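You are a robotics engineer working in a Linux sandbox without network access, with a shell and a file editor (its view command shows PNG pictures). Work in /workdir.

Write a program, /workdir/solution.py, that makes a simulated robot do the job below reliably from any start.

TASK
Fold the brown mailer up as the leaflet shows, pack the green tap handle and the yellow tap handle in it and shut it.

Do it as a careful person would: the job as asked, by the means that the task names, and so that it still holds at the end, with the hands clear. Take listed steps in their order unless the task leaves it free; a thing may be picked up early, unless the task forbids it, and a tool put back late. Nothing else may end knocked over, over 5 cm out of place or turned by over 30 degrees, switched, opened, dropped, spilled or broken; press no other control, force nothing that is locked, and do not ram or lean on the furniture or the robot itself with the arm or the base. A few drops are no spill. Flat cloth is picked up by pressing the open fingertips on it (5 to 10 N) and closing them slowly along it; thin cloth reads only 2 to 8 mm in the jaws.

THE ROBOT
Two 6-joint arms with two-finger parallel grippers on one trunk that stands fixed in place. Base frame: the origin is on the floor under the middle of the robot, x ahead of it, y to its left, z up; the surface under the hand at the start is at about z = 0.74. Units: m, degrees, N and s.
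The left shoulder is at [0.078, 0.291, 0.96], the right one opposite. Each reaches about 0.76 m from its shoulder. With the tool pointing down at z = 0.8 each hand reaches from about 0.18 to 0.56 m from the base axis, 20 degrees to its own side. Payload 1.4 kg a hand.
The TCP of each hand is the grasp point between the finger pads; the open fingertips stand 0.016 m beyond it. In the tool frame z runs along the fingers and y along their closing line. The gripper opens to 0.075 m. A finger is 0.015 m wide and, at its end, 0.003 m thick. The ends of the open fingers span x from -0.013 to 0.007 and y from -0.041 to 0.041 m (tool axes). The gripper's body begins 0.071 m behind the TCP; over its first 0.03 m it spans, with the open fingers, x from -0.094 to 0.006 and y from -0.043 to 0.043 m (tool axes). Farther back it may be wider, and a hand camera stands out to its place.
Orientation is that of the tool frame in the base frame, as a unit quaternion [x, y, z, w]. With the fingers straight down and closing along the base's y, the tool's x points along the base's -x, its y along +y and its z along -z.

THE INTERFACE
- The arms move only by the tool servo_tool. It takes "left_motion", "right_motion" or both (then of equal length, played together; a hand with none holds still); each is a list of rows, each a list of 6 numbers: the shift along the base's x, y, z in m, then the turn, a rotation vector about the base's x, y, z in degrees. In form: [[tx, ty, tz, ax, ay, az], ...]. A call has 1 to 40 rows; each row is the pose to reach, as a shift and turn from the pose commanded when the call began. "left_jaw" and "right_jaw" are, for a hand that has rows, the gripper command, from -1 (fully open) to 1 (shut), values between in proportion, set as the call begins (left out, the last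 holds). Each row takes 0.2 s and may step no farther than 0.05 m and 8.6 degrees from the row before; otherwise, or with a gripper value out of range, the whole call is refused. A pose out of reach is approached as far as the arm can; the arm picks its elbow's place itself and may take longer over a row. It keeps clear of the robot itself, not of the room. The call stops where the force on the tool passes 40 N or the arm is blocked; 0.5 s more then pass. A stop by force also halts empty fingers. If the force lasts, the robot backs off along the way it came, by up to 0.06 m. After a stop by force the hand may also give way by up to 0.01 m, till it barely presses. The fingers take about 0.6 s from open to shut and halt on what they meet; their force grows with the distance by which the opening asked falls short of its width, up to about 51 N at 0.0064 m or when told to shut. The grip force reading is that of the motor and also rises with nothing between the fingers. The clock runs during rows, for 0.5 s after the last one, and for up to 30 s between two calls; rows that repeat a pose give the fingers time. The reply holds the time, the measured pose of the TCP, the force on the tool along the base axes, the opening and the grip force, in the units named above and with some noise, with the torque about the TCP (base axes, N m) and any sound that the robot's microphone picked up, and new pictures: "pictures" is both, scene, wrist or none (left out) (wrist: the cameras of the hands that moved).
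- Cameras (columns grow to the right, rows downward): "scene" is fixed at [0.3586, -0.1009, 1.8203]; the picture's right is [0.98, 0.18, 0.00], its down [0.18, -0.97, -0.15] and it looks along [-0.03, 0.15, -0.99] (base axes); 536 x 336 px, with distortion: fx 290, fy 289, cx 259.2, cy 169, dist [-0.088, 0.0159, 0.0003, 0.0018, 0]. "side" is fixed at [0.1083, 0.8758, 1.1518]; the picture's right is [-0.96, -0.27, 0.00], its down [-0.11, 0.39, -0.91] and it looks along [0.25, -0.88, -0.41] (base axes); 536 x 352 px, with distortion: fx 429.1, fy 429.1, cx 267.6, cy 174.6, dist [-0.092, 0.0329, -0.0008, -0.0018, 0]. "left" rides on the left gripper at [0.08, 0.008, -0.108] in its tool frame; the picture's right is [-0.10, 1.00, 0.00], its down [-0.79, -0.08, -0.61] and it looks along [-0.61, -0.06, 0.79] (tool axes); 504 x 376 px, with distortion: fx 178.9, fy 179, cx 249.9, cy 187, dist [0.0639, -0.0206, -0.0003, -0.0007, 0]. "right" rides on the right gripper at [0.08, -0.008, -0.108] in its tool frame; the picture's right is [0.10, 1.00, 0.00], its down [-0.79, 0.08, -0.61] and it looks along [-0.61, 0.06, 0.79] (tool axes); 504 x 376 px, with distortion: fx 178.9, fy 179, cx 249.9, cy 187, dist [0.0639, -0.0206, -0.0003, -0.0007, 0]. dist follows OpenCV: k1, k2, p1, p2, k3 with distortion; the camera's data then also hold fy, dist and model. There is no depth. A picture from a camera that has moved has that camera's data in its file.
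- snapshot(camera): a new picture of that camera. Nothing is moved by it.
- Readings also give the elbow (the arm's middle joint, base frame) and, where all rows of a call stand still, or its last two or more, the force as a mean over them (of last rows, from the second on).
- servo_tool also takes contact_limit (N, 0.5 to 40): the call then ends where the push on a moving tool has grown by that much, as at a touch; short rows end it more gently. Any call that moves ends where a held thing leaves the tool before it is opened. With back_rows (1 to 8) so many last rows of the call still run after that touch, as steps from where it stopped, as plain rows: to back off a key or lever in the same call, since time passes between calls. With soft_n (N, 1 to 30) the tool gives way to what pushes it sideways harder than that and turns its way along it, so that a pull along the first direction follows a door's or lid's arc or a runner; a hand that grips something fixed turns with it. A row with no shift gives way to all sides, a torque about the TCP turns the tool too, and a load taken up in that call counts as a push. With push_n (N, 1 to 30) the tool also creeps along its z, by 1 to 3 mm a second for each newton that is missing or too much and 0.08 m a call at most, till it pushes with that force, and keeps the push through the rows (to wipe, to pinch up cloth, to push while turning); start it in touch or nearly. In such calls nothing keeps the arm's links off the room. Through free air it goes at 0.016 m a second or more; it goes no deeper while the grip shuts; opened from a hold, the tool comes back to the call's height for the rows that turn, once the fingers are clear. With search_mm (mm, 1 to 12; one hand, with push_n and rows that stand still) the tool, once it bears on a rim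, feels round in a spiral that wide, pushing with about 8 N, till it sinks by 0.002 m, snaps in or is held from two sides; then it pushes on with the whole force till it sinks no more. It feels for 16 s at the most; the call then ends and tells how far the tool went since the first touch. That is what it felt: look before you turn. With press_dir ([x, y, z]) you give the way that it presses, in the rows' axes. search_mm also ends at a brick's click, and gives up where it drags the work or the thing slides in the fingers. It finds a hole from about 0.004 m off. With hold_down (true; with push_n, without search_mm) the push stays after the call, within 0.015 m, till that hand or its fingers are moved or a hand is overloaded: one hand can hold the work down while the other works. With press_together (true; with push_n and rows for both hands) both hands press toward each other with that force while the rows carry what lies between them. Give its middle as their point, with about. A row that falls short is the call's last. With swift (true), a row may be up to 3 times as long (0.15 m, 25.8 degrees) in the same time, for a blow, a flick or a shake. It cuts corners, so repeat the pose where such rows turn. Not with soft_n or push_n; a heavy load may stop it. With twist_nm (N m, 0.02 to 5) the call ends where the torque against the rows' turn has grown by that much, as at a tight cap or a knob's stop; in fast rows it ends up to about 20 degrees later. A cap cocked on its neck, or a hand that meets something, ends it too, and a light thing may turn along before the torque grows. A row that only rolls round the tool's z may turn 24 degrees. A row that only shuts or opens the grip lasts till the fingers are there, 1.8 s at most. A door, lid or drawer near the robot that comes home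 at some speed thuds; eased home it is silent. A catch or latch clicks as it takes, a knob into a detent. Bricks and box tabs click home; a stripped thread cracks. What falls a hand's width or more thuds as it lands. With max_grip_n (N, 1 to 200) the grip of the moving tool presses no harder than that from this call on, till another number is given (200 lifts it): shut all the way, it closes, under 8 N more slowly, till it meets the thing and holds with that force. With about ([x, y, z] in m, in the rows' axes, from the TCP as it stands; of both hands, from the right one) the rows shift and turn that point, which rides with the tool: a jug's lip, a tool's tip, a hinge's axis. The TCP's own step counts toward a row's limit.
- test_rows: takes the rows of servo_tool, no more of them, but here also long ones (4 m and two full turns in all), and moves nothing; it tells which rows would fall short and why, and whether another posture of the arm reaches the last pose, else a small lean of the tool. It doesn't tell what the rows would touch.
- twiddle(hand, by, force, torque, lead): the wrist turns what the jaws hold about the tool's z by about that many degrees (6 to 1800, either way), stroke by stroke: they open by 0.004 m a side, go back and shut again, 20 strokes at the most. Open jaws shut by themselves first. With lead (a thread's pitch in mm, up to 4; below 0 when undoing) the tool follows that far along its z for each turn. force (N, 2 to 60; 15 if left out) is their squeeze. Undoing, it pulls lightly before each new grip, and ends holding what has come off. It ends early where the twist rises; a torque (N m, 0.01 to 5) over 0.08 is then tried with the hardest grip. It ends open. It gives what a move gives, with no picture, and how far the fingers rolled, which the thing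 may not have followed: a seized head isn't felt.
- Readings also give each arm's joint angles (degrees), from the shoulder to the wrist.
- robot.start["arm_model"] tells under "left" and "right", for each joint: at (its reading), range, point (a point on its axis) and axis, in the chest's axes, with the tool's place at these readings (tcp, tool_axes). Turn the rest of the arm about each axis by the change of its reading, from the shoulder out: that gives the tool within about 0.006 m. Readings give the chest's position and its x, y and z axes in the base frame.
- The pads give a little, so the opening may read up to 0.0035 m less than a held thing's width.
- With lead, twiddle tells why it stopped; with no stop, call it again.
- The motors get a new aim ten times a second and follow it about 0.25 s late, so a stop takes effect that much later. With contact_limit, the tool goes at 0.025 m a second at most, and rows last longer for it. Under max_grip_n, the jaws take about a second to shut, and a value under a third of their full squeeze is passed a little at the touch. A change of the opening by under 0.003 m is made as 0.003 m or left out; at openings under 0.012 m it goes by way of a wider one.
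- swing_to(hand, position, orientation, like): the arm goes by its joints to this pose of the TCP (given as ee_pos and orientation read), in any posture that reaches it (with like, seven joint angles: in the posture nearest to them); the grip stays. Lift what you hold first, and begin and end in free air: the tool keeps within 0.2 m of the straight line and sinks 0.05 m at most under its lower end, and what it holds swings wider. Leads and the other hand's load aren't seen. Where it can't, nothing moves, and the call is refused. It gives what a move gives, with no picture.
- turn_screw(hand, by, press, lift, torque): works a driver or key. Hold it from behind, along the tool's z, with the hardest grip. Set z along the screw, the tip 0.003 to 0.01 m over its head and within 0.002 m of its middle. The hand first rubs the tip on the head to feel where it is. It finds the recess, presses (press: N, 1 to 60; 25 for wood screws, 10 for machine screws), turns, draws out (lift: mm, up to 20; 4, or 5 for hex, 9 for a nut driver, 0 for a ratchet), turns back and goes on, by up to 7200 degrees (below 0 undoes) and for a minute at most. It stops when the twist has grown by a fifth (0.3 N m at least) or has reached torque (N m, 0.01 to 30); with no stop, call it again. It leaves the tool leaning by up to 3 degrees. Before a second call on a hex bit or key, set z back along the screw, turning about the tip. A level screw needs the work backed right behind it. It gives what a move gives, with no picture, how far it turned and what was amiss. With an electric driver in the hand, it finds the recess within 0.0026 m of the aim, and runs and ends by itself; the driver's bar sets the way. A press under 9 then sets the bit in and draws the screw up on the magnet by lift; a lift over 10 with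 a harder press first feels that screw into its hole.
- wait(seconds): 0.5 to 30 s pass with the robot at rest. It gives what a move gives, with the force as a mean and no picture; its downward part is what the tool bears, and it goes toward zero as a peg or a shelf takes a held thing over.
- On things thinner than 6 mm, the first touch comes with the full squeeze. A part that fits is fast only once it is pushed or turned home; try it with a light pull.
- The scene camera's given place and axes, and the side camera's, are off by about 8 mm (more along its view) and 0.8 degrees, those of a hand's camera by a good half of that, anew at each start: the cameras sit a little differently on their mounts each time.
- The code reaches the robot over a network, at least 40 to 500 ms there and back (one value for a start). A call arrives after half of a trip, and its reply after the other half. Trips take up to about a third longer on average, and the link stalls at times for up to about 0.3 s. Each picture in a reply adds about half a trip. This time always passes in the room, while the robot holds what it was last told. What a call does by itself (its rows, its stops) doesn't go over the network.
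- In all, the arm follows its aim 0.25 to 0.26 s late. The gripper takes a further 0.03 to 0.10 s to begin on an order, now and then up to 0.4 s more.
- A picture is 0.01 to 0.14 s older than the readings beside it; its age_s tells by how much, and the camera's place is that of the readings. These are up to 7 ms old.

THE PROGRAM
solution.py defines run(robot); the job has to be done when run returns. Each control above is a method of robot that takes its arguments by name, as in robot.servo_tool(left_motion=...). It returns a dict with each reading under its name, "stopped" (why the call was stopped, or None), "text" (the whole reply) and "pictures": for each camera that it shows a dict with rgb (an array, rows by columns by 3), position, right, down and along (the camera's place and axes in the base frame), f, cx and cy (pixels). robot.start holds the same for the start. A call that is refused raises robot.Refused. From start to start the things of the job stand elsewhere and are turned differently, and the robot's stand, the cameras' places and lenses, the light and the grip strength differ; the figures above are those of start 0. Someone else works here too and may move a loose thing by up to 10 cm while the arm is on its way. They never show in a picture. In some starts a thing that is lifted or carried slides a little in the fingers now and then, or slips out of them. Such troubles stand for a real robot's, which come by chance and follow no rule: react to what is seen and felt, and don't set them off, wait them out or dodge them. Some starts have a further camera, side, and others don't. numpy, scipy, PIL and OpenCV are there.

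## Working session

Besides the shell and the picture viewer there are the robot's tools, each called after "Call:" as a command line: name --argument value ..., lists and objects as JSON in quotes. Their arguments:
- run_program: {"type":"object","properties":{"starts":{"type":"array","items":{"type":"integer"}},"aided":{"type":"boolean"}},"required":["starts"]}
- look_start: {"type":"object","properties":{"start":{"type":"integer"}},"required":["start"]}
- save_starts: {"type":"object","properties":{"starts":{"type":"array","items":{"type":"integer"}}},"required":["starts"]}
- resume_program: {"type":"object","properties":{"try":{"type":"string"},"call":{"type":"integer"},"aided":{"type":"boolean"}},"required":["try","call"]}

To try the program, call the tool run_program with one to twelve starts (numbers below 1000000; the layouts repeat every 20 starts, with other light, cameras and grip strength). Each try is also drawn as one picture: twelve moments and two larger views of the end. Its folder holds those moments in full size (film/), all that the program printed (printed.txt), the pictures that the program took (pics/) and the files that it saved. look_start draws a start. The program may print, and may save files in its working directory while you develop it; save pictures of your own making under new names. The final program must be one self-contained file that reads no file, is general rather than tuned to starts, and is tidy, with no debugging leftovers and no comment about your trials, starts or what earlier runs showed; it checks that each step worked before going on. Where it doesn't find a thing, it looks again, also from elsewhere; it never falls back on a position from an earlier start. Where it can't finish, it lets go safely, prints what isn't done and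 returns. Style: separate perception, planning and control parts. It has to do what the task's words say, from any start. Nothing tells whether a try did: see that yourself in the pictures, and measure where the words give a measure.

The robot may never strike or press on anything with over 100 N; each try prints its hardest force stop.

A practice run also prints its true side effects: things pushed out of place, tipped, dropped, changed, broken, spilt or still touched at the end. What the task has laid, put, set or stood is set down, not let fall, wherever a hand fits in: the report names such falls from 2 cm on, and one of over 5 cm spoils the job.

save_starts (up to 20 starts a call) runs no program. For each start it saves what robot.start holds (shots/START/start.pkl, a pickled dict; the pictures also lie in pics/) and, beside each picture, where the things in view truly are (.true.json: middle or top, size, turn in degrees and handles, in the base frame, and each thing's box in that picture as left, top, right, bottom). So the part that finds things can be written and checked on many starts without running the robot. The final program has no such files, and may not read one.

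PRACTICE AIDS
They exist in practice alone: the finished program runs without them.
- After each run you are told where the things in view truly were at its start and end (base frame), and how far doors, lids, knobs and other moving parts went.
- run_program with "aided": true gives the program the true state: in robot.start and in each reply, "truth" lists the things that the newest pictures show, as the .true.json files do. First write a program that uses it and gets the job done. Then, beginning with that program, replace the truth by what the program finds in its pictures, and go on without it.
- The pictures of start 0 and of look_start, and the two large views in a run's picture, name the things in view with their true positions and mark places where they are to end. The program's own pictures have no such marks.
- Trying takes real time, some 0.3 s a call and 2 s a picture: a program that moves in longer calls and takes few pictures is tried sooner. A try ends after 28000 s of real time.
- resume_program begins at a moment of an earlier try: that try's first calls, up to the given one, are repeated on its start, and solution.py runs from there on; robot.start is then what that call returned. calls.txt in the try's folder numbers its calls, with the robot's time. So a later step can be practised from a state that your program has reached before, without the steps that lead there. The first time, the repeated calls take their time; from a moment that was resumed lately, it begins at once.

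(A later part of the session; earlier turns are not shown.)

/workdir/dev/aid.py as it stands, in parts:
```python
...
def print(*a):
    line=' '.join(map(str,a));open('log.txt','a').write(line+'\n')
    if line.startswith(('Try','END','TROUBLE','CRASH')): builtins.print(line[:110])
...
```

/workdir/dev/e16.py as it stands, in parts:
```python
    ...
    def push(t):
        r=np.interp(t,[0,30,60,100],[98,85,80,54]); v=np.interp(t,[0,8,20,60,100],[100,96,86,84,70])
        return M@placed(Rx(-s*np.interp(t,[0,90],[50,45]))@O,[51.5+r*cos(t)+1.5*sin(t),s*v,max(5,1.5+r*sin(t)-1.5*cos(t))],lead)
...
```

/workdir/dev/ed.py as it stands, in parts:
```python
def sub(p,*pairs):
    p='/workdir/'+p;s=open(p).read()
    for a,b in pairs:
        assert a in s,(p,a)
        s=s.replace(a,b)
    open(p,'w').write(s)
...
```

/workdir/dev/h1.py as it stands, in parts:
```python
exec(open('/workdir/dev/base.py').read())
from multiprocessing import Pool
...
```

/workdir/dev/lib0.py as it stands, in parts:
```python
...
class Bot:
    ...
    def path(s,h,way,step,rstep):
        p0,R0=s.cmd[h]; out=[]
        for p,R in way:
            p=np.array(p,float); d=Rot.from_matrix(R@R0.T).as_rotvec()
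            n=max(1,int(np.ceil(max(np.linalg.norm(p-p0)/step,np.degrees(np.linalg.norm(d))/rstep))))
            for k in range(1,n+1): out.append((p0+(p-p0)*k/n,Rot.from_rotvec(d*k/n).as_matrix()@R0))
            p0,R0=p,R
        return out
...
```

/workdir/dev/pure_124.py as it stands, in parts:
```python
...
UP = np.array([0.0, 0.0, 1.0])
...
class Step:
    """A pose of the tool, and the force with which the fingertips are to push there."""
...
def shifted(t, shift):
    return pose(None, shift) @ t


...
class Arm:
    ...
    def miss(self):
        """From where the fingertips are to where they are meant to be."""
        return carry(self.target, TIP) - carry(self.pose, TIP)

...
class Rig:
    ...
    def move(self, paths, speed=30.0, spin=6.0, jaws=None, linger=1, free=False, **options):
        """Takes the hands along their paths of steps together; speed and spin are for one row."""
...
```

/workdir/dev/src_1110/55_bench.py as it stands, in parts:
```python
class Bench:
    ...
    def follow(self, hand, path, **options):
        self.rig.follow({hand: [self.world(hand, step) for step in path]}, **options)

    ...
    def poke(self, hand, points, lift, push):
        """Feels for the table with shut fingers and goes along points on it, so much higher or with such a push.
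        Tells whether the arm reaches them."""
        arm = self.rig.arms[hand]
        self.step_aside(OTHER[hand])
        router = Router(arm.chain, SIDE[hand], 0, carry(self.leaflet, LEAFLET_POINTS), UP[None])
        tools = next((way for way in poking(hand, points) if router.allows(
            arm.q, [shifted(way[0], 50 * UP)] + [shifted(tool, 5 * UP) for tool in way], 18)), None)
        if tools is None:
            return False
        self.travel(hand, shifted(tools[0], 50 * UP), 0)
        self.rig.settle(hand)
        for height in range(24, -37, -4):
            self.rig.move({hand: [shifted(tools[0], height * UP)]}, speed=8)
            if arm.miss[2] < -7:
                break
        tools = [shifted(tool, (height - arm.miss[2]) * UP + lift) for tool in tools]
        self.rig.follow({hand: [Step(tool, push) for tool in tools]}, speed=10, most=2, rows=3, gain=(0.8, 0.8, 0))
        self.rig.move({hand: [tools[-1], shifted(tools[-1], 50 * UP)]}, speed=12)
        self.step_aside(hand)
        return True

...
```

View /workdir/v/s.png

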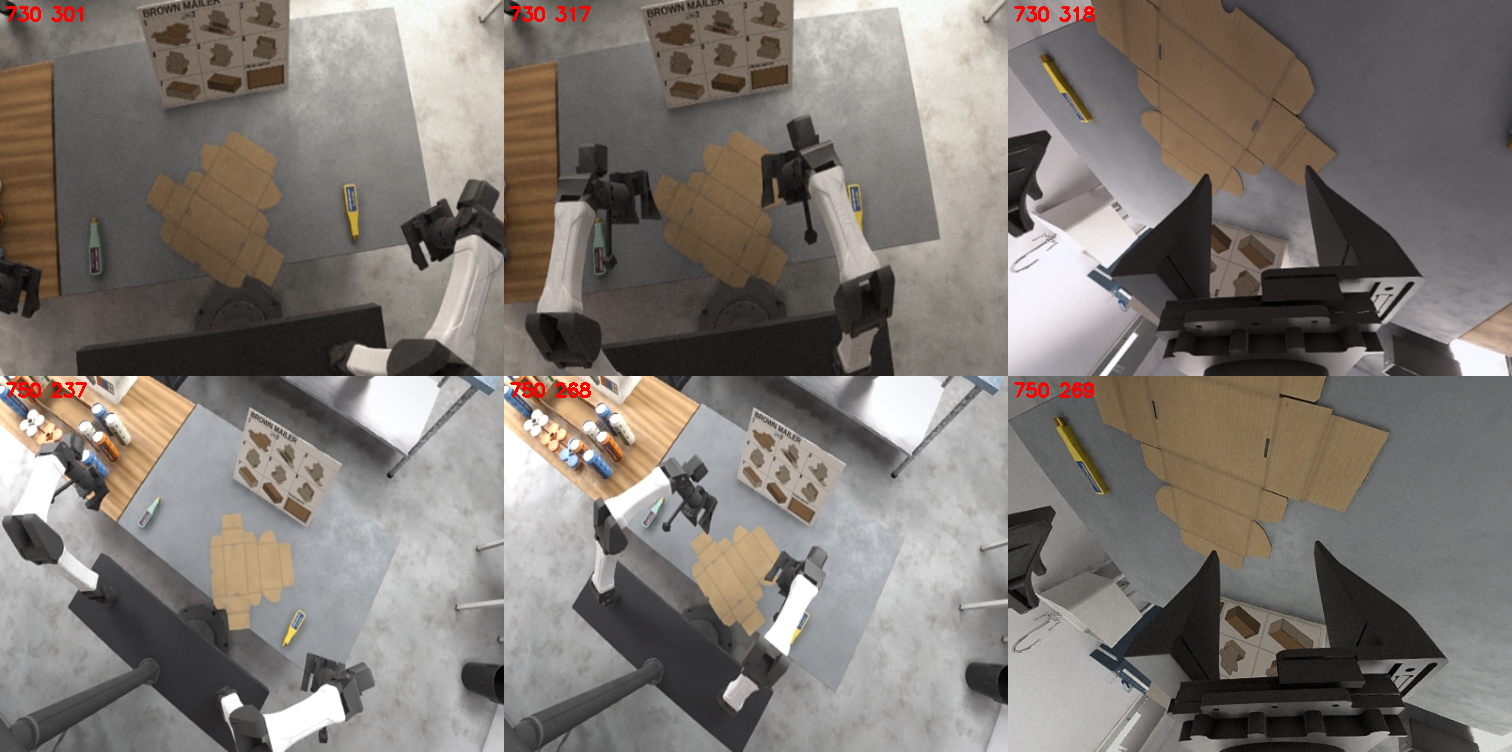

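```bash
cd /workdir && cat > solution.py <<'E'
def run(robot):
    print(robot.start["text"])
E
```

```text
(no output)
```

Call:
resume_program --try "125_start730" --call 307

```text
start 730: the program ran to its end; ended at 549 s after 0 calls; force stops 0; side effects: none; picture: runs/126_start730/film.png
truly, at the start (base frame, m): brown mailer middle [0.512, -0.14, 0.741], turned 118.0 degrees; green tap handle middle [0.699, 0.298, 0.749], turned -130.0 degrees; brown mailer inside top [0.508, -0.142, 0.743], turned 118.0 degrees; yellow tap handle middle [0.397, -0.43, 0.749], turned -70.0 degrees; brown mailer right inner wall middle [0.419, 0.038, 0.741], turned to -0.0 degrees (shut 90.0, open 0.0); brown mailer right back ear middle [0.384, -0.069, 0.741], turned to 0.0 degrees (shut 90.0, open 0.0); brown mailer right wall top middle [0.434, 0.009, 0.741], turned to -0.0 degrees (shut 90.0, open 0.0); brown mailer right lid wing middle [0.315, -0.114, 0.741], turned to 0.0 degrees (shut 90.0, open 0.0); brown mailer tuck flap middle [0.3, -0.251, 0.741], turned to -0.0 degrees (shut 90.0, open 0.0); brown mailer right outer wall middle [0.45, -0.021, 0.741], turned to -0.0 degrees (shut 90.0, open 0.0); brown mailer lid middle [0.368, -0.215, 0.741], turned to -0.0 degrees (shut 90.0, open 0.0); brown mailer left lid wing middle [0.421, -0.316, 0.741], turned to 0.0 degrees (shut 90.0, open 0.0); brown mailer back wall middle [0.439, -0.178, 0.741], turned to -0.0 degrees (shut 90.0, open 0.0); brown mailer right front ear middle [0.527, 0.006, 0.741], turned to -0.0 degrees (shut 90.0, open 0.0); brown mailer left back ear middle [0.497, -0.286, 0.741], turned to 0.0 degrees (shut 90.0, open 0.0); brown mailer left outer wall middle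 [0.574, -0.259, 0.741], turned to -0.0 degrees (shut 90.0, open 0.0)
truly, at the end (base frame, m): brown mailer middle [0.412, 0.019, 0.742], turned -127.0 degrees; green tap handle middle [0.411, 0.402, 0.749], turned 179.0 degrees; brown mailer inside top [0.416, 0.016, 0.743], turned -127.0 degrees; yellow tap handle middle [0.398, -0.422, 0.749], turned -2.0 degrees; brown mailer right lid wing middle [0.474, -0.17, 0.742], turned to 0.1 degrees (shut 90.0, open 0.0); brown mailer tuck flap middle [0.604, -0.124, 0.741], turned to 0.0 degrees (shut 90.0, open 0.0); brown mailer lid middle [0.543, -0.079, 0.742], turned to -0.0 degrees (shut 90.0, open 0.0); brown mailer right back ear middle [0.404, -0.128, 0.742], turned to 0.0 degrees (shut 90.0, open 0.0); brown mailer back wall middle [0.478, -0.031, 0.742], turned to 0.1 degrees (shut 90.0, open 0.0); brown mailer right outer wall middle [0.332, -0.089, 0.742], turned to 0.0 degrees (shut 90.0, open 0.0); brown mailer left lid wing middle [0.611, 0.013, 0.742], turned to 0.0 degrees (shut 90.0, open 0.0); brown mailer right wall top middle [0.312, -0.116, 0.742], turned to 0.0 degrees (shut 90.0, open 0.0); brown mailer right inner wall middle [0.292, -0.143, 0.742], turned to 0.0 degrees (shut 90.0, open 0.0); brown mailer left back ear middle [0.55, 0.069, 0.742], turned to 0.0 degrees (shut 90.0, open 0.0); brown mailer right front ear middle [0.275, -0.032, 0.742], turned to 0.1 degrees (shut 90.0, open 0.0); brown mailer front wall middle [0.347, 0.067, 0.742], turned to -0.1 degrees (shut 90.0, open 0.0)
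truly, parts that move: brown mailer right inner wall turns from 90 (shut) to 0 (open) degrees: -0 at the start, -0 to -0 on the way, 0 at the end; brown mailer right back ear turns from 90 (shut) to 0 (open) degrees: 0 at the start, 0 to 0 on the way, 0 at the end; brown mailer right wall top turns from 90 (shut) to 0 (open) degrees: -0 at the start, -0 to -0 on the way, 0 at the end; brown mailer right lid wing turns from 90 (shut) to 0 (open) degrees: 0 at the start, 0 to 0.1 on the way, 0.1 at the end; brown mailer tuck flap turns from 90 (shut) to 0 (open) degrees: -0 at the start, -0.2 to -0 on the way, 0 at the end; brown mailer right outer wall turns from 90 (shut) to 0 (open) degrees: -0 at the start, -0 to -0 on the way, 0 at the end; brown mailer lid turns from 90 (shut) to 0 (open) degrees: -0 at the start, -0 to 0.1 on the way, -0 at the end; brown mailer left lid wing turns from 90 (shut) to 0 (open) degrees: 0 at the start, 0 to 0 on the way, 0 at the end
time_s: 548.5
left_ee_pos: [0.5194, -0.208, 0.7888]
left_orientation: [0.804, 0.393, 0.161, 0.416]
left_wrist_force: [1.4, -0.1, -0.2]
left_moment: [-0.01, -0.02, 0.01]
left_gripper_width: 0.0
left_grasp_force: 39.6
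left_joint angles: [53.5, 72.6, 0.0, 55.1, -0.2, 98.5, -78.6]
left_elbow: [0.222, 0.081, 1.0388]
right_ee_pos: [0.2779, -0.5274, 0.9802]
right_orientation: [-0.202, 0.979, 0.002, 0.0]
right_wrist_force: [-1.1, 0.0, -0.8]
right_moment: [-0.01, -0.01, 0.05]
right_gripper_width: 0.0746
right_grasp_force: 0.2
right_joint angles: [-39.2, 13.5, 0.0, 89.3, 77.4, 89.9, -62.4]
right_elbow: [0.123, -0.3521, 1.2171]
left joints allow a turn about the tool's z of: [30.0, -200.0]
chest position: [0.0, 0.0001, 0.9602]
chest axes: [[1.0, 0.0, 0.0], [0.0, 1.0, 0.0], [0.0, 0.0, 1.0]]
```

Call:
resume_program --try "125_start730" --call 308

```text
start 730: the program ran to its end; ended at 550 s after 0 calls; force stops 1, the hardest at 40 N; side effects: none; picture: runs/127_start730/film.png
truly, at the start (base frame, m): brown mailer middle [0.512, -0.14, 0.741], turned 118.0 degrees; green tap handle middle [0.699, 0.298, 0.749], turned -130.0 degrees; brown mailer inside top [0.508, -0.142, 0.743], turned 118.0 degrees; yellow tap handle middle [0.397, -0.43, 0.749], turned -70.0 degrees; brown mailer right inner wall middle [0.419, 0.038, 0.741], turned to -0.0 degrees (shut 90.0, open 0.0); brown mailer right back ear middle [0.384, -0.069, 0.741], turned to 0.0 degrees (shut 90.0, open 0.0); brown mailer right wall top middle [0.434, 0.009, 0.741], turned to -0.0 degrees (shut 90.0, open 0.0); brown mailer right lid wing middle [0.315, -0.114, 0.741], turned to 0.0 degrees (shut 90.0, open 0.0); brown mailer tuck flap middle [0.3, -0.251, 0.741], turned to -0.0 degrees (shut 90.0, open 0.0); brown mailer right outer wall middle [0.45, -0.021, 0.741], turned to -0.0 degrees (shut 90.0, open 0.0); brown mailer lid middle [0.368, -0.215, 0.741], turned to -0.0 degrees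 (shut 90.0, open 0.0); brown mailer left lid wing middle [0.421, -0.316, 0.741], turned to 0.0 degrees (shut 90.0, open 0.0); brown mailer back wall middle [0.439, -0.178, 0.741], turned to -0.0 degrees (shut 90.0, open 0.0); brown mailer right front ear middle [0.527, 0.006, 0.741], turned to -0.0 degrees (shut 90.0, open 0.0); brown mailer left back ear middle [0.497, -0.286, 0.741], turned to 0.0 degrees (shut 90.0, open 0.0); brown mailer left outer wall middle [0.574, -0.259, 0.741], turned to -0.0 degrees (shut 90.0, open 0.0)
truly, at the end (base frame, m): brown mailer middle [0.413, 0.019, 0.742], turned -126.0 degrees; green tap handle middle [0.411, 0.402, 0.749], turned 179.0 degrees; brown mailer inside top [0.416, 0.017, 0.743], turned -126.0 degrees; yellow tap handle middle [0.398, -0.422, 0.749], turned -2.0 degrees; brown mailer right lid wing middle [0.477, -0.169, 0.742], turned to 0.1 degrees (shut 90.0, open 0.0); brown mailer tuck flap middle [0.606, -0.122, 0.741], turned to 0.0 degrees (shut 90.0, open 0.0); brown mailer lid middle [0.544, -0.076, 0.742], turned to -0.0 degrees (shut 90.0, open 0.0); brown mailer right back ear middle [0.406, -0.127, 0.742], turned to 0.0 degrees (shut 90.0, open 0.0); brown mailer back wall middle [0.479, -0.029, 0.742], turned to 0.1 degrees (shut 90.0, open 0.0); brown mailer left lid wing middle [0.611, 0.016, 0.742], turned to 0.0 degrees (shut 90.0, open 0.0); brown mailer right outer wall middle [0.334, -0.089, 0.742], turned to 0.0 degrees (shut 90.0, open 0.0); brown mailer right wall top middle [0.314, -0.116, 0.742], turned to 0.0 degrees (shut 90.0, open 0.0); brown mailer right inner wall middle [0.294, -0.143, 0.742], turned to 0.0 degrees (shut 90.0, open 0.0); brown mailer left back ear middle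 [0.55, 0.071, 0.742], turned to 0.0 degrees (shut 90.0, open 0.0); brown mailer right front ear middle [0.275, -0.032, 0.742], turned to 0.1 degrees (shut 90.0, open 0.0); brown mailer front wall middle [0.347, 0.068, 0.742], turned to -0.1 degrees (shut 90.0, open 0.0)
truly, parts that move: brown mailer right inner wall turns from 90 (shut) to 0 (open) degrees: -0 at the start, -0 to -0 on the way, 0 at the end; brown mailer right back ear turns from 90 (shut) to 0 (open) degrees: 0 at the start, 0 to 0 on the way, 0 at the end; brown mailer right wall top turns from 90 (shut) to 0 (open) degrees: -0 at the start, -0 to -0 on the way, 0 at the end; brown mailer right lid wing turns from 90 (shut) to 0 (open) degrees: 0 at the start, 0 to 0.1 on the way, 0.1 at the end; brown mailer tuck flap turns from 90 (shut) to 0 (open) degrees: -0 at the start, -0 to -0 on the way, 0 at the end; brown mailer right outer wall turns from 90 (shut) to 0 (open) degrees: -0 at the start, -0 to -0 on the way, 0 at the end; brown mailer lid turns from 90 (shut) to 0 (open) degrees: -0 at the start, -0 to -0 on the way, -0 at the end; brown mailer left lid wing turns from 90 (shut) to 0 (open) degrees: 0 at the start, 0 to 0 on the way, 0 at the end
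time_s: 550.0
left_ee_pos: [0.5218, -0.1931, 0.7716]
left_orientation: [0.811, 0.395, 0.156, 0.401]
left_wrist_force: [-0.1, 2.0, -0.2]
left_moment: [-0.06, -0.08, -0.01]
left_gripper_width: 0.0
left_grasp_force: 0.0
left_joint angles: [52.3, 72.5, 0.0, 57.9, -1.0, 97.4, -79.2]
left_elbow: [0.226, 0.085, 1.0388]
right_ee_pos: [0.2779, -0.5276, 0.9803]
right_orientation: [-0.202, 0.979, 0.002, 0.0]
right_wrist_force: [-0.7, -0.1, -0.7]
right_moment: [0.0, 0.0, 0.03]
right_gripper_width: 0.0746
right_grasp_force: 0.2
right_joint angles: [-39.2, 13.5, 0.0, 89.3, 77.3, 89.9, -62.5]
right_elbow: [0.123, -0.3521, 1.2171]
left joints allow a turn about the tool's z of: [30.0, -200.0]
chest position: [0.0, 0.0001, 0.9602]
chest axes: [[1.0, 0.0, 0.0], [0.0, 1.0, 0.0], [0.0, 0.0, 1.0]]
stops so far: 1, the hardest at 40 N
stopped in row 5 (left hand): the force on the tool passed its limit at 40 N (the readings are from after the stop); the commanded pose is now the measured one
```

```bash
cd /workdir && cp dev/pure_124.py solution.py
```

```text
(no output)
```

```bash
cd /workdir && cat > solution.py <<'E'
def run(robot):
    print("\n".join(l for l in robot.start["text"].split("\n") if not l.startswith(("right", "chest"))))
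E
```

```text
(no output)
```

Call:
resume_program --try "125_start730" --call 306

```text
start 730: the program ran to its end; ended at 547 s after 0 calls; force stops 0; side effects: none; picture: runs/128_start730/film.png
truly, at the start (base frame, m): brown mailer middle [0.512, -0.14, 0.741], turned 118.0 degrees; green tap handle middle [0.699, 0.298, 0.749], turned -130.0 degrees; brown mailer inside top [0.508, -0.142, 0.743], turned 118.0 degrees; yellow tap handle middle [0.397, -0.43, 0.749], turned -70.0 degrees; brown mailer right inner wall middle [0.419, 0.038, 0.741], turned to -0.0 degrees (shut 90.0, open 0.0); brown mailer right back ear middle [0.384, -0.069, 0.741], turned to 0.0 degrees (shut 90.0, open 0.0); brown mailer right wall top middle [0.434, 0.009, 0.741], turned to -0.0 degrees (shut 90.0, open 0.0); brown mailer right lid wing middle [0.315, -0.114, 0.741], turned to 0.0 degrees (shut 90.0, open 0.0); brown mailer tuck flap middle [0.3, -0.251, 0.741], turned to -0.0 degrees (shut 90.0, open 0.0); brown mailer right outer wall middle [0.45, -0.021, 0.741], turned to -0.0 degrees (shut 90.0, open 0.0); brown mailer lid middle [0.368, -0.215, 0.741], turned to -0.0 degrees (shut 90.0, open 0.0); brown mailer left lid wing middle [0.421, -0.316, 0.741], turned to 0.0 degrees (shut 90.0, open 0.0); brown mailer back wall middle [0.439, -0.178, 0.741], turned to -0.0 degrees (shut 90.0, open 0.0); brown mailer right front ear middle [0.527, 0.006, 0.741], turned to -0.0 degrees (shut 90.0, open 0.0); brown mailer left back ear middle [0.497, -0.286, 0.741], turned to 0.0 degrees (shut 90.0, open 0.0); brown mailer left outer wall middle [0.574, -0.259, 0.741], turned to -0.0 degrees (shut 90.0, open 0.0)
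truly, at the end (base frame, m): brown mailer middle [0.412, 0.019, 0.742], turned -127.0 degrees; green tap handle middle [0.411, 0.402, 0.749], turned 179.0 degrees; brown mailer inside top [0.416, 0.016, 0.743], turned -127.0 degrees; yellow tap handle middle [0.398, -0.422, 0.749], turned -2.0 degrees; brown mailer right lid wing middle [0.474, -0.17, 0.742], turned to 0.1 degrees (shut 90.0, open 0.0); brown mailer tuck flap middle [0.604, -0.124, 0.741], turned to 0.0 degrees (shut 90.0, open 0.0); brown mailer lid middle [0.543, -0.079, 0.742], turned to -0.0 degrees (shut 90.0, open 0.0); brown mailer right back ear middle [0.404, -0.128, 0.742], turned to 0.0 degrees (shut 90.0, open 0.0); brown mailer back wall middle [0.478, -0.031, 0.742], turned to 0.1 degrees (shut 90.0, open 0.0); brown mailer right outer wall middle [0.332, -0.089, 0.742], turned to 0.0 degrees (shut 90.0, open 0.0); brown mailer left lid wing middle [0.611, 0.013, 0.742], turned to 0.0 degrees (shut 90.0, open 0.0); brown mailer right wall top middle [0.312, -0.116, 0.742], turned to 0.0 degrees (shut 90.0, open 0.0); brown mailer right inner wall middle [0.292, -0.143, 0.742], turned to 0.0 degrees (shut 90.0, open 0.0); brown mailer left back ear middle [0.55, 0.069, 0.742], turned to 0.0 degrees (shut 90.0, open 0.0); brown mailer right front ear middle [0.275, -0.032, 0.742], turned to 0.1 degrees (shut 90.0, open 0.0); brown mailer front wall middle [0.347, 0.067, 0.742], turned to -0.1 degrees (shut 90.0, open 0.0)
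truly, parts that move: brown mailer right inner wall turns from 90 (shut) to 0 (open) degrees: -0 at the start, -0 to -0 on the way, 0 at the end; brown mailer right back ear turns from 90 (shut) to 0 (open) degrees: 0 at the start, 0 to 0 on the way, 0 at the end; brown mailer right wall top turns from 90 (shut) to 0 (open) degrees: -0 at the start, -0 to -0 on the way, 0 at the end; brown mailer right lid wing turns from 90 (shut) to 0 (open) degrees: 0 at the start, 0 to 0.1 on the way, 0.1 at the end; brown mailer tuck flap turns from 90 (shut) to 0 (open) degrees: -0 at the start, -0.2 to -0 on the way, 0 at the end; brown mailer right outer wall turns from 90 (shut) to 0 (open) degrees: -0 at the start, -0 to -0 on the way, 0 at the end; brown mailer lid turns from 90 (shut) to 0 (open) degrees: -0 at the start, -0 to 0.1 on the way, -0 at the end; brown mailer left lid wing turns from 90 (shut) to 0 (open) degrees: 0 at the start, 0 to 0 on the way, 0 at the end
time_s: 547.3
left_ee_pos: [0.5198, -0.2081, 0.79]
left_orientation: [0.803, 0.394, 0.161, 0.418]
left_wrist_force: [-0.6, 2.6, 0.1]
left_moment: [-0.03, -0.03, -0.01]
left_gripper_width: 0.0
left_grasp_force: 39.6
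left_joint angles: [53.5, 72.5, 0.0, 55.1, -0.4, 98.5, -78.5]
left_elbow: [0.222, 0.082, 1.0398]
left joints allow a turn about the tool's z of: [30.0, -200.0]
```

Call:
resume_program --try "125_start750" --call 258

```text
start 750: the program ran to its end; ended at 511 s after 0 calls; force stops 0; side effects: handle box left inner is still touched; picture: runs/129_start750/film.png
truly, at the start (base frame, m): brown mailer middle [0.512, -0.14, 0.741], turned 118.0 degrees; green tap handle middle [0.699, 0.298, 0.749], turned -130.0 degrees; brown mailer inside top [0.508, -0.142, 0.743], turned 118.0 degrees; yellow tap handle middle [0.397, -0.43, 0.749], turned -70.0 degrees; brown mailer tuck flap middle [0.3, -0.251, 0.741], turned to -0.0 degrees (shut 90.0, open 0.0); brown mailer lid middle [0.368, -0.215, 0.741], turned to -0.0 degrees (shut 90.0, open 0.0); brown mailer right lid wing middle [0.315, -0.114, 0.741], turned to 0.0 degrees (shut 90.0, open 0.0); brown mailer left lid wing middle [0.421, -0.316, 0.741], turned to 0.0 degrees (shut 90.0, open 0.0); brown mailer back wall middle [0.439, -0.178, 0.741], turned to -0.0 degrees (shut 90.0, open 0.0); brown mailer right inner wall middle [0.419, 0.038, 0.741], turned to -0.0 degrees (shut 90.0, open 0.0); brown mailer right back ear middle [0.384, -0.069, 0.741], turned to 0.0 degrees (shut 90.0, open 0.0); brown mailer right wall top middle [0.434, 0.009, 0.741], turned to -0.0 degrees (shut 90.0, open 0.0); brown mailer right outer wall middle [0.45, -0.021, 0.741], turned to -0.0 degrees (shut 90.0, open 0.0); brown mailer left back ear middle [0.497, -0.286, 0.741], turned to 0.0 degrees (shut 90.0, open 0.0); brown mailer right front ear middle [0.527, 0.006, 0.741], turned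 to -0.0 degrees (shut 90.0, open 0.0); brown mailer left outer wall middle [0.574, -0.259, 0.741], turned to -0.0 degrees (shut 90.0, open 0.0)
truly, at the end (base frame, m): brown mailer middle [0.379, -0.057, 0.742], turned -110.0 degrees; green tap handle middle [0.417, 0.405, 0.749], turned 178.0 degrees; brown mailer inside top [0.382, -0.059, 0.743], turned -110.0 degrees; yellow tap handle middle [0.397, -0.422, 0.749], turned -2.0 degrees; brown mailer left inner wall middle [0.447, 0.131, 0.741], turned to 0.1 degrees (shut 90.0, open 0.0); brown mailer left wall top middle [0.436, 0.1, 0.742], turned to -0.1 degrees (shut 90.0, open 0.0); brown mailer left outer wall middle [0.424, 0.068, 0.742], turned to -0.0 degrees (shut 90.0, open 0.0); brown mailer left back ear middle [0.496, 0.03, 0.742], turned to 0.0 degrees (shut 90.0, open 0.0); brown mailer left front ear middle [0.345, 0.085, 0.742], turned to 0.0 degrees (shut 90.0, open 0.0); brown mailer left lid wing middle [0.57, -0.006, 0.742], turned to 0.0 degrees (shut 90.0, open 0.0); brown mailer back wall middle [0.456, -0.086, 0.741], turned to 0.0 degrees (shut 90.0, open 0.0); brown mailer lid middle [0.531, -0.113, 0.742], turned to 0.1 degrees (shut 90.0, open 0.0); brown mailer front wall middle [0.302, -0.029, 0.742], turned to -0.0 degrees (shut 90.0, open 0.0); brown mailer tuck flap middle [0.603, -0.139, 0.742], turned to -0.2 degrees (shut 90.0, open 0.0); brown mailer right back ear middle [0.412, -0.2, 0.742], turned to 0.0 degrees (shut 90.0, open 0.0); brown mailer right outer wall middle [0.333, -0.183, 0.742], turned to 0.0 degrees (shut 90.0, open 0.0)
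truly, parts that move: brown mailer tuck flap turns from 90 (shut) to 0 (open) degrees: -0 at the start, -0.2 to -0 on the way, -0.2 at the end; brown mailer lid turns from 90 (shut) to 0 (open) degrees: -0 at the start, -0 to 0.1 on the way, 0.1 at the end; brown mailer right lid wing turns from 90 (shut) to 0 (open) degrees: 0 at the start, 0 to 0 on the way, 0 at the end; brown mailer left lid wing turns from 90 (shut) to 0 (open) degrees: 0 at the start, 0 to 0 on the way, 0 at the end; brown mailer back wall turns from 90 (shut) to 0 (open) degrees: -0 at the start, -0 to 0.1 on the way, 0 at the end; brown mailer right inner wall turns from 90 (shut) to 0 (open) degrees: -0 at the start, -0 to -0 on the way, 0 at the end; brown mailer right back ear turns from 90 (shut) to 0 (open) degrees: 0 at the start, 0 to 0 on the way, 0 at the end; brown mailer right wall top turns from 90 (shut) to 0 (open) degrees: -0 at the start, -0 to -0 on the way, 0 at the end
time_s: 510.8
left_ee_pos: [0.4792, 0.1061, 0.7639]
left_orientation: [0.778, 0.534, 0.163, 0.29]
left_wrist_force: [0.9, 0.4, 1.2]
left_moment: [-0.07, -0.07, -0.03]
left_gripper_width: 0.0
left_grasp_force: 35.2
left_joint angles: [31.4, 38.0, 0.0, 123.9, -20.5, 93.3, -80.8]
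left_elbow: [0.216, 0.2051, 1.168]
left joints allow a turn about the tool's z of: [30.0, -200.0]
```

Call:
resume_program --try "125_start750" --call 259

```text
start 750: the program ran to its end; ended at 512 s after 0 calls; force stops 1, the hardest at 40 N; side effects: none; picture: runs/130_start750/film.png
truly, at the start (base frame, m): brown mailer middle [0.512, -0.14, 0.741], turned 118.0 degrees; green tap handle middle [0.699, 0.298, 0.749], turned -130.0 degrees; brown mailer inside top [0.508, -0.142, 0.743], turned 118.0 degrees; yellow tap handle middle [0.397, -0.43, 0.749], turned -70.0 degrees; brown mailer tuck flap middle [0.3, -0.251, 0.741], turned to -0.0 degrees (shut 90.0, open 0.0); brown mailer lid middle [0.368, -0.215, 0.741], turned to -0.0 degrees (shut 90.0, open 0.0); brown mailer right lid wing middle [0.315, -0.114, 0.741], turned to 0.0 degrees (shut 90.0, open 0.0); brown mailer left lid wing middle [0.421, -0.316, 0.741], turned to 0.0 degrees (shut 90.0, open 0.0); brown mailer back wall middle [0.439, -0.178, 0.741], turned to -0.0 degrees (shut 90.0, open 0.0); brown mailer right inner wall middle [0.419, 0.038, 0.741], turned to -0.0 degrees (shut 90.0, open 0.0); brown mailer right back ear middle [0.384, -0.069, 0.741], turned to 0.0 degrees (shut 90.0, open 0.0); brown mailer right wall top middle [0.434, 0.009, 0.741], turned to -0.0 degrees (shut 90.0, open 0.0); brown mailer right outer wall middle [0.45, -0.021, 0.741], turned to -0.0 degrees (shut 90.0, open 0.0); brown mailer left back ear middle [0.497, -0.286, 0.741], turned to 0.0 degrees (shut 90.0, open 0.0); brown mailer right front ear middle [0.527, 0.006, 0.741], turned to -0.0 degrees (shut 90.0, open 0.0); brown mailer left outer wall middle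 [0.574, -0.259, 0.741], turned to -0.0 degrees (shut 90.0, open 0.0)
truly, at the end (base frame, m): brown mailer middle [0.379, -0.057, 0.742], turned -110.0 degrees; green tap handle middle [0.417, 0.405, 0.749], turned 178.0 degrees; brown mailer inside top [0.382, -0.059, 0.743], turned -110.0 degrees; yellow tap handle middle [0.397, -0.422, 0.749], turned -2.0 degrees; brown mailer left inner wall middle [0.447, 0.131, 0.742], turned to 0.1 degrees (shut 90.0, open 0.0); brown mailer left wall top middle [0.436, 0.1, 0.742], turned to -0.1 degrees (shut 90.0, open 0.0); brown mailer left outer wall middle [0.424, 0.068, 0.742], turned to 0.0 degrees (shut 90.0, open 0.0); brown mailer left back ear middle [0.496, 0.03, 0.742], turned to 0.0 degrees (shut 90.0, open 0.0); brown mailer left lid wing middle [0.57, -0.006, 0.742], turned to 0.0 degrees (shut 90.0, open 0.0); brown mailer left front ear middle [0.345, 0.085, 0.742], turned to 0.0 degrees (shut 90.0, open 0.0); brown mailer back wall middle [0.456, -0.086, 0.741], turned to 0.0 degrees (shut 90.0, open 0.0); brown mailer lid middle [0.531, -0.113, 0.742], turned to 0.1 degrees (shut 90.0, open 0.0); brown mailer front wall middle [0.302, -0.03, 0.742], turned to -0.0 degrees (shut 90.0, open 0.0); brown mailer tuck flap middle [0.603, -0.139, 0.742], turned to -0.2 degrees (shut 90.0, open 0.0); brown mailer right back ear middle [0.412, -0.2, 0.742], turned to 0.0 degrees (shut 90.0, open 0.0); brown mailer right lid wing middle [0.492, -0.22, 0.742], turned to 0.0 degrees (shut 90.0, open 0.0)
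truly, parts that move: brown mailer tuck flap turns from 90 (shut) to 0 (open) degrees: -0 at the start, -0.2 to -0 on the way, -0.2 at the end; brown mailer lid turns from 90 (shut) to 0 (open) degrees: -0 at the start, -0 to 0.1 on the way, 0.1 at the end; brown mailer right lid wing turns from 90 (shut) to 0 (open) degrees: 0 at the start, 0 to 0 on the way, 0 at the end; brown mailer left lid wing turns from 90 (shut) to 0 (open) degrees: 0 at the start, 0 to 0 on the way, 0 at the end; brown mailer back wall turns from 90 (shut) to 0 (open) degrees: -0 at the start, -0 to -0 on the way, 0 at the end; brown mailer right inner wall turns from 90 (shut) to 0 (open) degrees: -0 at the start, -0 to -0 on the way, -0 at the end; brown mailer right back ear turns from 90 (shut) to 0 (open) degrees: 0 at the start, 0 to 0 on the way, 0 at the end; brown mailer right wall top turns from 90 (shut) to 0 (open) degrees: -0 at the start, -0 to -0 on the way, -0 at the end
time_s: 512.2
left_ee_pos: [0.4833, 0.1065, 0.7638]
left_orientation: [0.78, 0.536, 0.16, 0.28]
left_wrist_force: [2.3, -0.5, -1.2]
left_moment: [0.0, 0.14, 0.0]
left_gripper_width: 0.0
left_grasp_force: 2.1
left_joint angles: [31.1, 38.4, 0.0, 121.9, -18.0, 93.3, -81.0]
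left_elbow: [0.218, 0.2051, 1.167]
left joints allow a turn about the tool's z of: [30.0, -200.0]
stops so far: 1, the hardest at 40 N
stopped in row 3 (left hand): the force on the tool passed its limit at 40 N (the readings are from after the stop); the commanded pose is now the measured one
```

```bash
cd /workdir && cp dev/pure_124.py solution.py; cat src/45_routes.py
```

```text
DETOURS = [(0, 0, 60), (0, 0, 130), (0, 70, 20), (0, 80, 90), (0, 160, 60), (0, 150, 150), (-70, 0, 120),
           (-70, 120, 120), (60, 80, 120)]


class Router:
    """Finds a way for one arm through free air, past some things and the other arm."""

    def __init__(self, chain, side, opening, things, other):
        self.chain, self.side = chain, side
        cloud = hand_cloud(opening)
        self.cloud = cloud[np.unique(np.round(cloud / 9), axis=0, return_index=True)[1]]
        self.trees = cKDTree(things), cKDTree(other)

    def gaps(self, q):
        """The gaps to the things, the other arm, the table and the trunk."""
        hand = carry(self.chain.forward(q), self.cloud)
        middles, radii = (part[8:] for part in link_balls(self.chain, q))
        gaps = [min(tree.query(hand, distance_upper_bound=45)[0].min(),
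                    (tree.query(middles, distance_upper_bound=90)[0] - radii).min()) for tree in self.trees]
        return np.array(gaps + [min(distance(hand).min(), (distance(middles) - radii).min())
                                for distance in (lambda p: p[:, 2] - TABLE_Z, trunk_distance)])

    def marks(self, q):
        return carry(self.chain.forward(q), [TIP, (90, 0, -110), (-94, 0, -60), (-44, 0, -200)])

    def span(self, a, b):
        """About how far the hand goes between two postures."""
        return max(np.linalg.norm(self.marks(a) - self.marks(b), axis=1).max(), 2.0 * np.abs(a - b).max())

    def stops(self, q):
        """Postures near this one that may lead round an obstacle."""
        tool = self.chain.forward(q)
        poses = [tool @ pose(None, (0, 0, -50))] + [shifted(tool, np.multiply(d, (1, self.side, 1))) for d in DETOURS]
        return [s for s in (self.chain.solve(t, q) for t in poses) if s is not None and self.chain.margin(s) > 8]

    def route(self, start, end, room):
        """Postures from start to end, the ends left out. Less room is asked for near an end that has less."""
        ends = [(self.marks(q), self.gaps(q)) for q in (start, end)]

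        def clear(q):
            marks = self.marks(q)
            need = np.min([gaps - 3 + 0.25 * np.linalg.norm(marks - at, axis=1).max() for at, gaps in ends], axis=0)
            return np.all(self.gaps(q) >= np.minimum(need, room * np.array([1, 1, 1, 0.5])))

        def open_between(a, b):
            line = np.linspace(a, b, int(self.span(a, b) / 10) + 2)[1:-1]
            return all(map(clear, line[2::5])) and all(map(clear, line))

        if open_between(start, end):
            return []
        rest = self.chain.solve(placed(DOWN, (360, 330 * self.side, TABLE_Z + 200)), self.chain.rest)
        nodes = [start, end] + list(filter(clear, self.stops(start) + self.stops(end)
                                           + self.stops((start + end) / 2) + [rest]))
        costs = np.array([[self.span(a, b) + 40 for b in nodes] for a in nodes])
        checked = set()
        while True:
            before = dijkstra(costs, indices=1, return_predecessors=True)[1]
            if before[0] < 0:
                return None
            way = [0]
            while way[-1] != 1:
                way.append(before[way[-1]])
            for i, j in zip(way, way[1:]):
                if (i, j) not in checked and not open_between(nodes[i], nodes[j]):
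                    costs[i, j] = costs[j, i] = np.inf
                    break
                checked.add((i, j))
            else:
                return [nodes[i] for i in way[1:-1]]

    def allows(self, seed, tools, margin=6.0):
        """Whether the arm can go through these poses of the tool, well within its range and clear of the things."""
        q = self.chain.posture(tools[0], seed)
        for tool in tools:
            q = None if q is None else self.chain.solve(tool, q)
            if q is None or self.chain.margin(q) < margin or np.any(self.gaps(q) < [15, 15, 0, 8]):
                return False
        return True

    def plan(self, start, target):
        """Tool poses that lead from a posture to the target."""
        end = self.chain.posture(target, start, LEEWAY)
        for room in () if end is None else (28.0, 18.0, 10.0):
            stops = self.route(start, end, room)
            if stops is not None:
                stops = [start] + stops + [end]
                return [self.chain.forward(q) for a, b in zip(stops, stops[1:])
                        for q in np.linspace(a, b, int(self.span(a, b) / 30) + 2)[1:]]
        raise Unreachable("an arm has no free way to where it has to go")
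```

```bash
cd /workdir && grep -n "poke(" src/*.py; sed -n 1,99p src/58_job.py; cat dev/ed.py
```

```text
src/55_bench.py:111:    def poke(self, hand, points, lift, push):
src/58_job.py:80:                if not self.poke(hand, fetching(hand, self.handles[colour]), 7 * UP, 0 * UP):
src/58_job.py:203:            if points[:, 0].min() > edge + 20 and any(self.poke(hand, points, 0 * UP, -2.5 * UP) for hand in hands):
class Job(Bench):
    """The steps of the job."""

    def find_things(self):
        self.rig.move({hand: [aside(hand)] for hand in HANDS}, jaws=dict.fromkeys(HANDS, JAW_SPAN), free=True)
        self.leaflet = None
        self.place = self.search("the mailer", HANDS, lambda view: find_blank(view, (400, 0, 0), (260, 300, 180)), 0.2)

        def leaflet(view):
            view.hide([carry(self.place, points) for points in PANEL_POINTS.values()], 2)
            return find_leaflet(view)

        self.leaflet = self.search("the leaflet", HANDS, leaflet, 0.4)
        for colour in HANDLES:
            place, fit = find_handle(self.look("scene"), colour)
            if fit > 0.25:
                self.handles[colour] = place

    def calibrate(self):
        """Measures the errors of the arms and the cameras by looking at the flat blank."""
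        before = self.place
        middle = planar(np.clip(self.place[0, 3], 320, 380), np.clip(self.place[1, 3], -60, 60), 0)
        views = {hand: [] for hand in HANDS}
        for hand in HANDS:
            for look in CALIBRATION_LOOKS:
                with suppress(Unreachable):
                    self.travel(hand, middle @ MIRROR[hand] @ look @ MIRROR[hand])
                    views[hand].append(self.rig.look(hand))
            self.step_aside(hand)
        scene = self.rig.look("scene")
        after = find_blank(scene, place_of(before), (120, 120, 30))[0]
        if apart(before, after) > 20:
            raise Trouble("the mailer has been moved")
        offsets, mounts, self.place = calibrate_arms(self.rig.arms, views, self.place)
        for hand, arm in self.rig.arms.items():
            arm.chain, arm.mount = arm.chain.corrected(offsets[hand]), mounts[hand]
        self.rig.scene = calibrate_fixed(scene, self.place)
        self.calibrated_at = self.place
        correction = self.place @ inverse(after)
        self.leaflet = correction @ self.leaflet
        self.handles = {colour: correction @ place for colour, place in self.handles.items()}

    def take_bearings(self):
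        self.find_things()
        self.calibrate()

    # ---- the handles ----

    def plan_carry(self, colour, goals):
        """A grasp, and the places by which the handle goes from where it lies to the end of one of the goals."""
        hand, place = HANDLES[colour], self.handles[colour]
        router = self.router(hand, JAW_SPAN, carry(self.leaflet, LEAFLET_POINTS))
        for grasp in handle_grasps():
            for way in sorted((way for goal in goals for way in carrying(place, goal)), key=turning):
                tools = [shifted(place @ grasp, HOVER), place @ grasp] + [stop @ grasp for stop in way]
                if router.allows(self.rig.arms[hand].q, tools + [shifted(tools[-1], HOVER)]):
                    return grasp, way
        return None, None

    def close_in(self, colour, grasp):
        """Lowers the open hand to just above a handle. Tells whether that still lies where it did."""
        hand, tool = HANDLES[colour], self.handles[colour] @ grasp
        self.rig.move({hand: [shifted(tool, 28 * UP)]}, jaws={hand: JAW_SPAN}, free=True)
        self.rig.settle(hand)
        place, fit = find_handle(self.look(hand), colour, tool[:3, 3])
        if fit > 0.33 and row_count(tool, place @ grasp, 16, 15) > 1:
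            self.handles[colour] = place
            self.rig.move({hand: [shifted(tool, HOVER)]}, free=True)
            return False
        return True

    def pick(self, colour, goals):
        """Takes hold of a handle. It is looked for anew at each stop on the way to it, and if it never shows
        from above, the hand goes by the last look from elsewhere."""
        hand = HANDLES[colour]
        for count in range(10):
            self.locate(colour)
            grasp, way = self.plan_carry(colour, goals)
            if grasp is None:
                if not self.poke(hand, fetching(hand, self.handles[colour]), 7 * UP, 0 * UP):
                    raise Trouble(f"the {colour} handle is out of reach")
                continue
            tool = self.handles[colour] @ grasp
            above = row_count(self.rig.arms[hand].target, shifted(tool, HOVER), 20, 10) == 1
            if not above:
                self.travel(hand, shifted(tool, HOVER), JAW_SPAN)
            if (above or count > 6) and self.close_in(colour, grasp):
                self.rig.move({hand: [tool]}, speed=8)
                self.pinch(hand, f"the {colour} handle", HANDLE_WIDTH - 7, HANDLE_WIDTH + 5)
                return grasp, way
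        raise Trouble(f"the {hand} hand does not get over the {colour} handle")

    def regauge(self, colour, grasp):
        """The grasp as the hand's camera shows it: a handle may slide in the fingers."""
        hand = HANDLES[colour]
        held = self.rig.arms[hand].pose @ inverse(grasp)
        view, lying = self.rig.look(hand), planar(*place_of(held))
        view.pose = lying @ inverse(held) @ view.pose
        place, fit = find_handle(view, colour, lying[:3, 3], 90)
def sub(p,*pairs):
    p='/workdir/'+p;s=open(p).read()
    for a,b in pairs:
        assert a in s,(p,a)
        s=s.replace(a,b)
    open(p,'w').write(s)
def cut(p,a,b,new):
    p='/workdir/'+p;s=open(p).read();i=s.index(a);j=s.index(b,i) if b else len(s)
    open(p,'w').write(s[:i]+new+s[j:])
```

```bash
cd /workdir && grep -n -A14 "^def fetching" src/*.py; grep -n -A22 "^def subdivide" src/*.py; for r in runs/124_* runs/125_*; do python3 - $r <<'E'
import sys
r=sys.argv[1]
L=[l.split() for l in open(r+'/calls.txt')]
# longest run of 1.2-ish s calls is the table-feeling loop
t=[float(l[1]) for l in L];k=[l[3] for l in L]
d=[b-a for a,b in zip([0]+t,t)]
m=min(x for x,kk in zip(d,k) if kk=='servo_tool' and x>1.05)
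runs=[];c=0
for i,(x,kk) in enumerate(zip(d[:450],k)):
    if kk=='servo_tool' and x<m+0.2: c+=1
    else:
        if c>=3: runs.append((i,c))
        c=0
print(r[-3:],len(L),round(m,1),runs)
E
done
```

```text
src/47_moves.py:397:def fetching(hand, place):
src/47_moves.py-398-    """Points along which a fingertip pushes a handle broadside toward its berth."""
src/47_moves.py-399-    across = place[:3, 1] * np.sign(place[:3, 1] @ (berths(hand)[0][1] - place)[:3, 3])
src/47_moves.py-400-    return carry(place, (8, 0, 0)) + np.outer((-48, 68, 58), across)
src/47_moves.py-401-
src/47_moves.py-402-
src/47_moves.py-403-def berths(hand):
src/47_moves.py-404-    """Ways to end with a handle beside the room that the folding needs."""
src/47_moves.py-405-    return [[planar(400, 415 * SIDE[hand], yaw, TABLE_Z + z) for z in (CARRY_HEIGHT, 0)] for yaw in (0, 180)]
src/47_moves.py-406-
src/47_moves.py-407-
src/47_moves.py-408-def packings(hand, box):
src/47_moves.py-409-    """Ways to end with a handle in the box: from beside it, up, over the side wall and down along a long wall."""
src/47_moves.py-410-    x, tilt, slant = (22, 9, -12) if hand == "left" else (-22, -10, 1)
src/47_moves.py-411-    ways = []
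src/40_planning.py:44:def subdivide(start, path, speed, spin):
src/40_planning.py-45-    """The path in steps of one row, with the fingertips on straight lines."""
src/40_planning.py-46-    steps = []
src/40_planning.py-47-    for end in map(as_step, path):
src/40_planning.py-48-        count = max(row_count(start.pose, end.pose, speed, spin),
src/40_planning.py-49-                    int(np.ceil(np.linalg.norm(end.push - start.push) / 3 - 1e-6)))
src/40_planning.py-50-        a, b = carry(start.pose, TIP), carry(end.pose, TIP)
src/40_planning.py-51-        turn = rotation_vector(end.pose[:3, :3] @ start.pose[:3, :3].T)
src/40_planning.py-52-        for share in np.arange(1, count + 1) / count:
src/40_planning.py-53-            steps.append(Step(placed(rotation(turn * share) @ start.pose[:3, :3], a + (b - a) * share, along=0),
src/40_planning.py-54-                              start.push + (end.push - start.push) * share))
src/40_planning.py-55-        start = end
src/40_planning.py-56-    return steps
src/40_planning.py-57-
src/40_planning.py-58-
src/40_planning.py-59-def between(keys, spacing):
src/40_planning.py-60-    """Rows of numbers, filled in evenly so that the first column changes by no more than the spacing."""
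src/40_planning.py-61-    keys = np.array(keys, float)
src/40_planning.py-62-    rows = [keys[0]]
src/40_planning.py-63-    for a, b in zip(keys, keys[1:]):
src/40_planning.py-64-        rows += list(np.linspace(a, b, int(np.ceil(abs(b[0] - a[0]) / spacing + 1e-6)) + 1)[1:])
src/40_planning.py-65-    return rows
src/40_planning.py-66-
700 903 1.1 []
701 980 1.2 []
702 949 1.1 []
703 884 1.1 []
704 937 1.2 []
705 925 1.1 []
706 998 1.1 []
707 935 1.1 []
708 949 1.1 []
709 960 1.1 []
710 1167 1.1 []
711 945 1.1 []
712 983 1.2 []
713 998 1.2 []
714 877 1.2 []
715 911 1.1 []
716 1034 1.1 []
717 874 1.1 []
718 1009 1.1 []
719 930 1.2 []
726 964 1.1 []
730 1221 1.1 [(175, 5), (197, 6), (222, 7), (247, 7), (273, 3)]
735 953 1.1 []
750 1227 1.1 []
```

```bash
cd /workdir && python3 - <<'E'
import sys; sys.path.insert(0,'dev')
from ed import sub
sub('src/55_bench.py',
('''        for height in range(24, -37, -4):
            self.rig.move({hand: [shifted(tools[0], height * UP)]}, speed=8)
            if arm.miss[2] < -7:
                break
        tools = [shifted(tool, (height - arm.miss[2]) * UP + lift) for tool in tools]
        self.rig.follow({hand: [Step(tool, push) for tool in tools]}, speed=10, most=2, rows=3, gain=(0.8, 0.8, 0))
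        self.rig.move({hand: [tools[-1], shifted(tools[-1], 50 * UP)]}, speed=12)
''',
'''        *stroke, away = (shifted(tool, self.feel_table(hand, tools[0]) * UP + lift) for tool in tools)
'''))
E
python3 - <<'E'
import sys; sys.path.insert(0,'/workdir/dev')
from ed import sub
sub('src/55_bench.py',
('''        *stroke, away = (shifted(tool, self.feel_table(hand, tools[0]) * UP + lift) for tool in tools)
''',
'''        height = self.feel_table(hand, tools[0])
        *stroke, away = (shifted(tool, height * UP + lift) for tool in tools)
        self.rig.follow({hand: [Step(tool, push) for tool in stroke]}, speed=10, most=2, rows=3, gain=(0.8, 0.8, 0))
        self.rig.move({hand: [stroke[-1], shifted(away, 8 * UP), shifted(away, 50 * UP)]}, speed=8)
'''),
('''    def poke(self, hand, points, lift, push):
''',
'''    def feel_table(self, hand, tool):
        """Lowers a hand toward a pose until it lags clearly more than in free air. Tells how far above it rests."""
        lags = []
        for height in range(24, -37, -4):
            self.rig.move({hand: [shifted(tool, height * UP)]}, speed=8)
            lags.append(-self.rig.arms[hand].miss[2])
            if lags[-1] > max(lags[0], 0) + 7:
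                break
        return height + lags[-1]

    def poke(self, hand, points, lift, push):
'''),
('''        """Feels for the table with shut fingers and goes along points on it, so much higher or with such a push.
        Tells whether the arm reaches them."""
''',
'''        """Feels for the table with shut fingers and goes along points on it, so much higher or with such a push.
        The fingers lift off toward the last point. Tells whether the arm reaches them."""
'''))
E
cat src/[1-5]*.py > solution.py && python3 -m py_compile solution.py && diff dev/pure_124.py solution.py; python3 dev/unused.py
```

```text
1877a1878,1887
>     def feel_table(self, hand, tool):
>         """Lowers a hand toward a pose until it lags clearly more than in free air. Tells how far above it rests."""
>         lags = []
>         for height in range(24, -37, -4):
>             self.rig.move({hand: [shifted(tool, height * UP)]}, speed=8)
>             lags.append(-self.rig.arms[hand].miss[2])
>             if lags[-1] > max(lags[0], 0) + 7:
>                 break
>         return height + lags[-1]
> 
1880c1890
<         Tells whether the arm reaches them."""
---
>         The fingers lift off toward the last point. Tells whether the arm reaches them."""
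1890,1896c1900,1903
<         for height in range(24, -37, -4):
<             self.rig.move({hand: [shifted(tools[0], height * UP)]}, speed=8)
<             if arm.miss[2] < -7:
<                 break
<         tools = [shifted(tool, (height - arm.miss[2]) * UP + lift) for tool in tools]
<         self.rig.follow({hand: [Step(tool, push) for tool in tools]}, speed=10, most=2, rows=3, gain=(0.8, 0.8, 0))
<         self.rig.move({hand: [tools[-1], shifted(tools[-1], 50 * UP)]}, speed=12)
---
>         height = self.feel_table(hand, tools[0])
>         *stroke, away = (shifted(tool, height * UP + lift) for tool in tools)
>         self.rig.follow({hand: [Step(tool, push) for tool in stroke]}, speed=10, most=2, rows=3, gain=(0.8, 0.8, 0))
>         self.rig.move({hand: [stroke[-1], shifted(away, 8 * UP), shifted(away, 50 * UP)]}, speed=8)
Traceback (most recent call last):
  File "/workdir/dev/unused.py", line 2, in <module>
    src=open(sys.argv[1]).read();t=ast.parse(src)
             ~~~~~~~~^^^
IndexError: list index out of range
```

```bash
cd /workdir && python3 dev/unused.py solution.py; cp solution.py dev/pure_131.py
```

```text
unused ['run']
twice []
attrs []
long []
```

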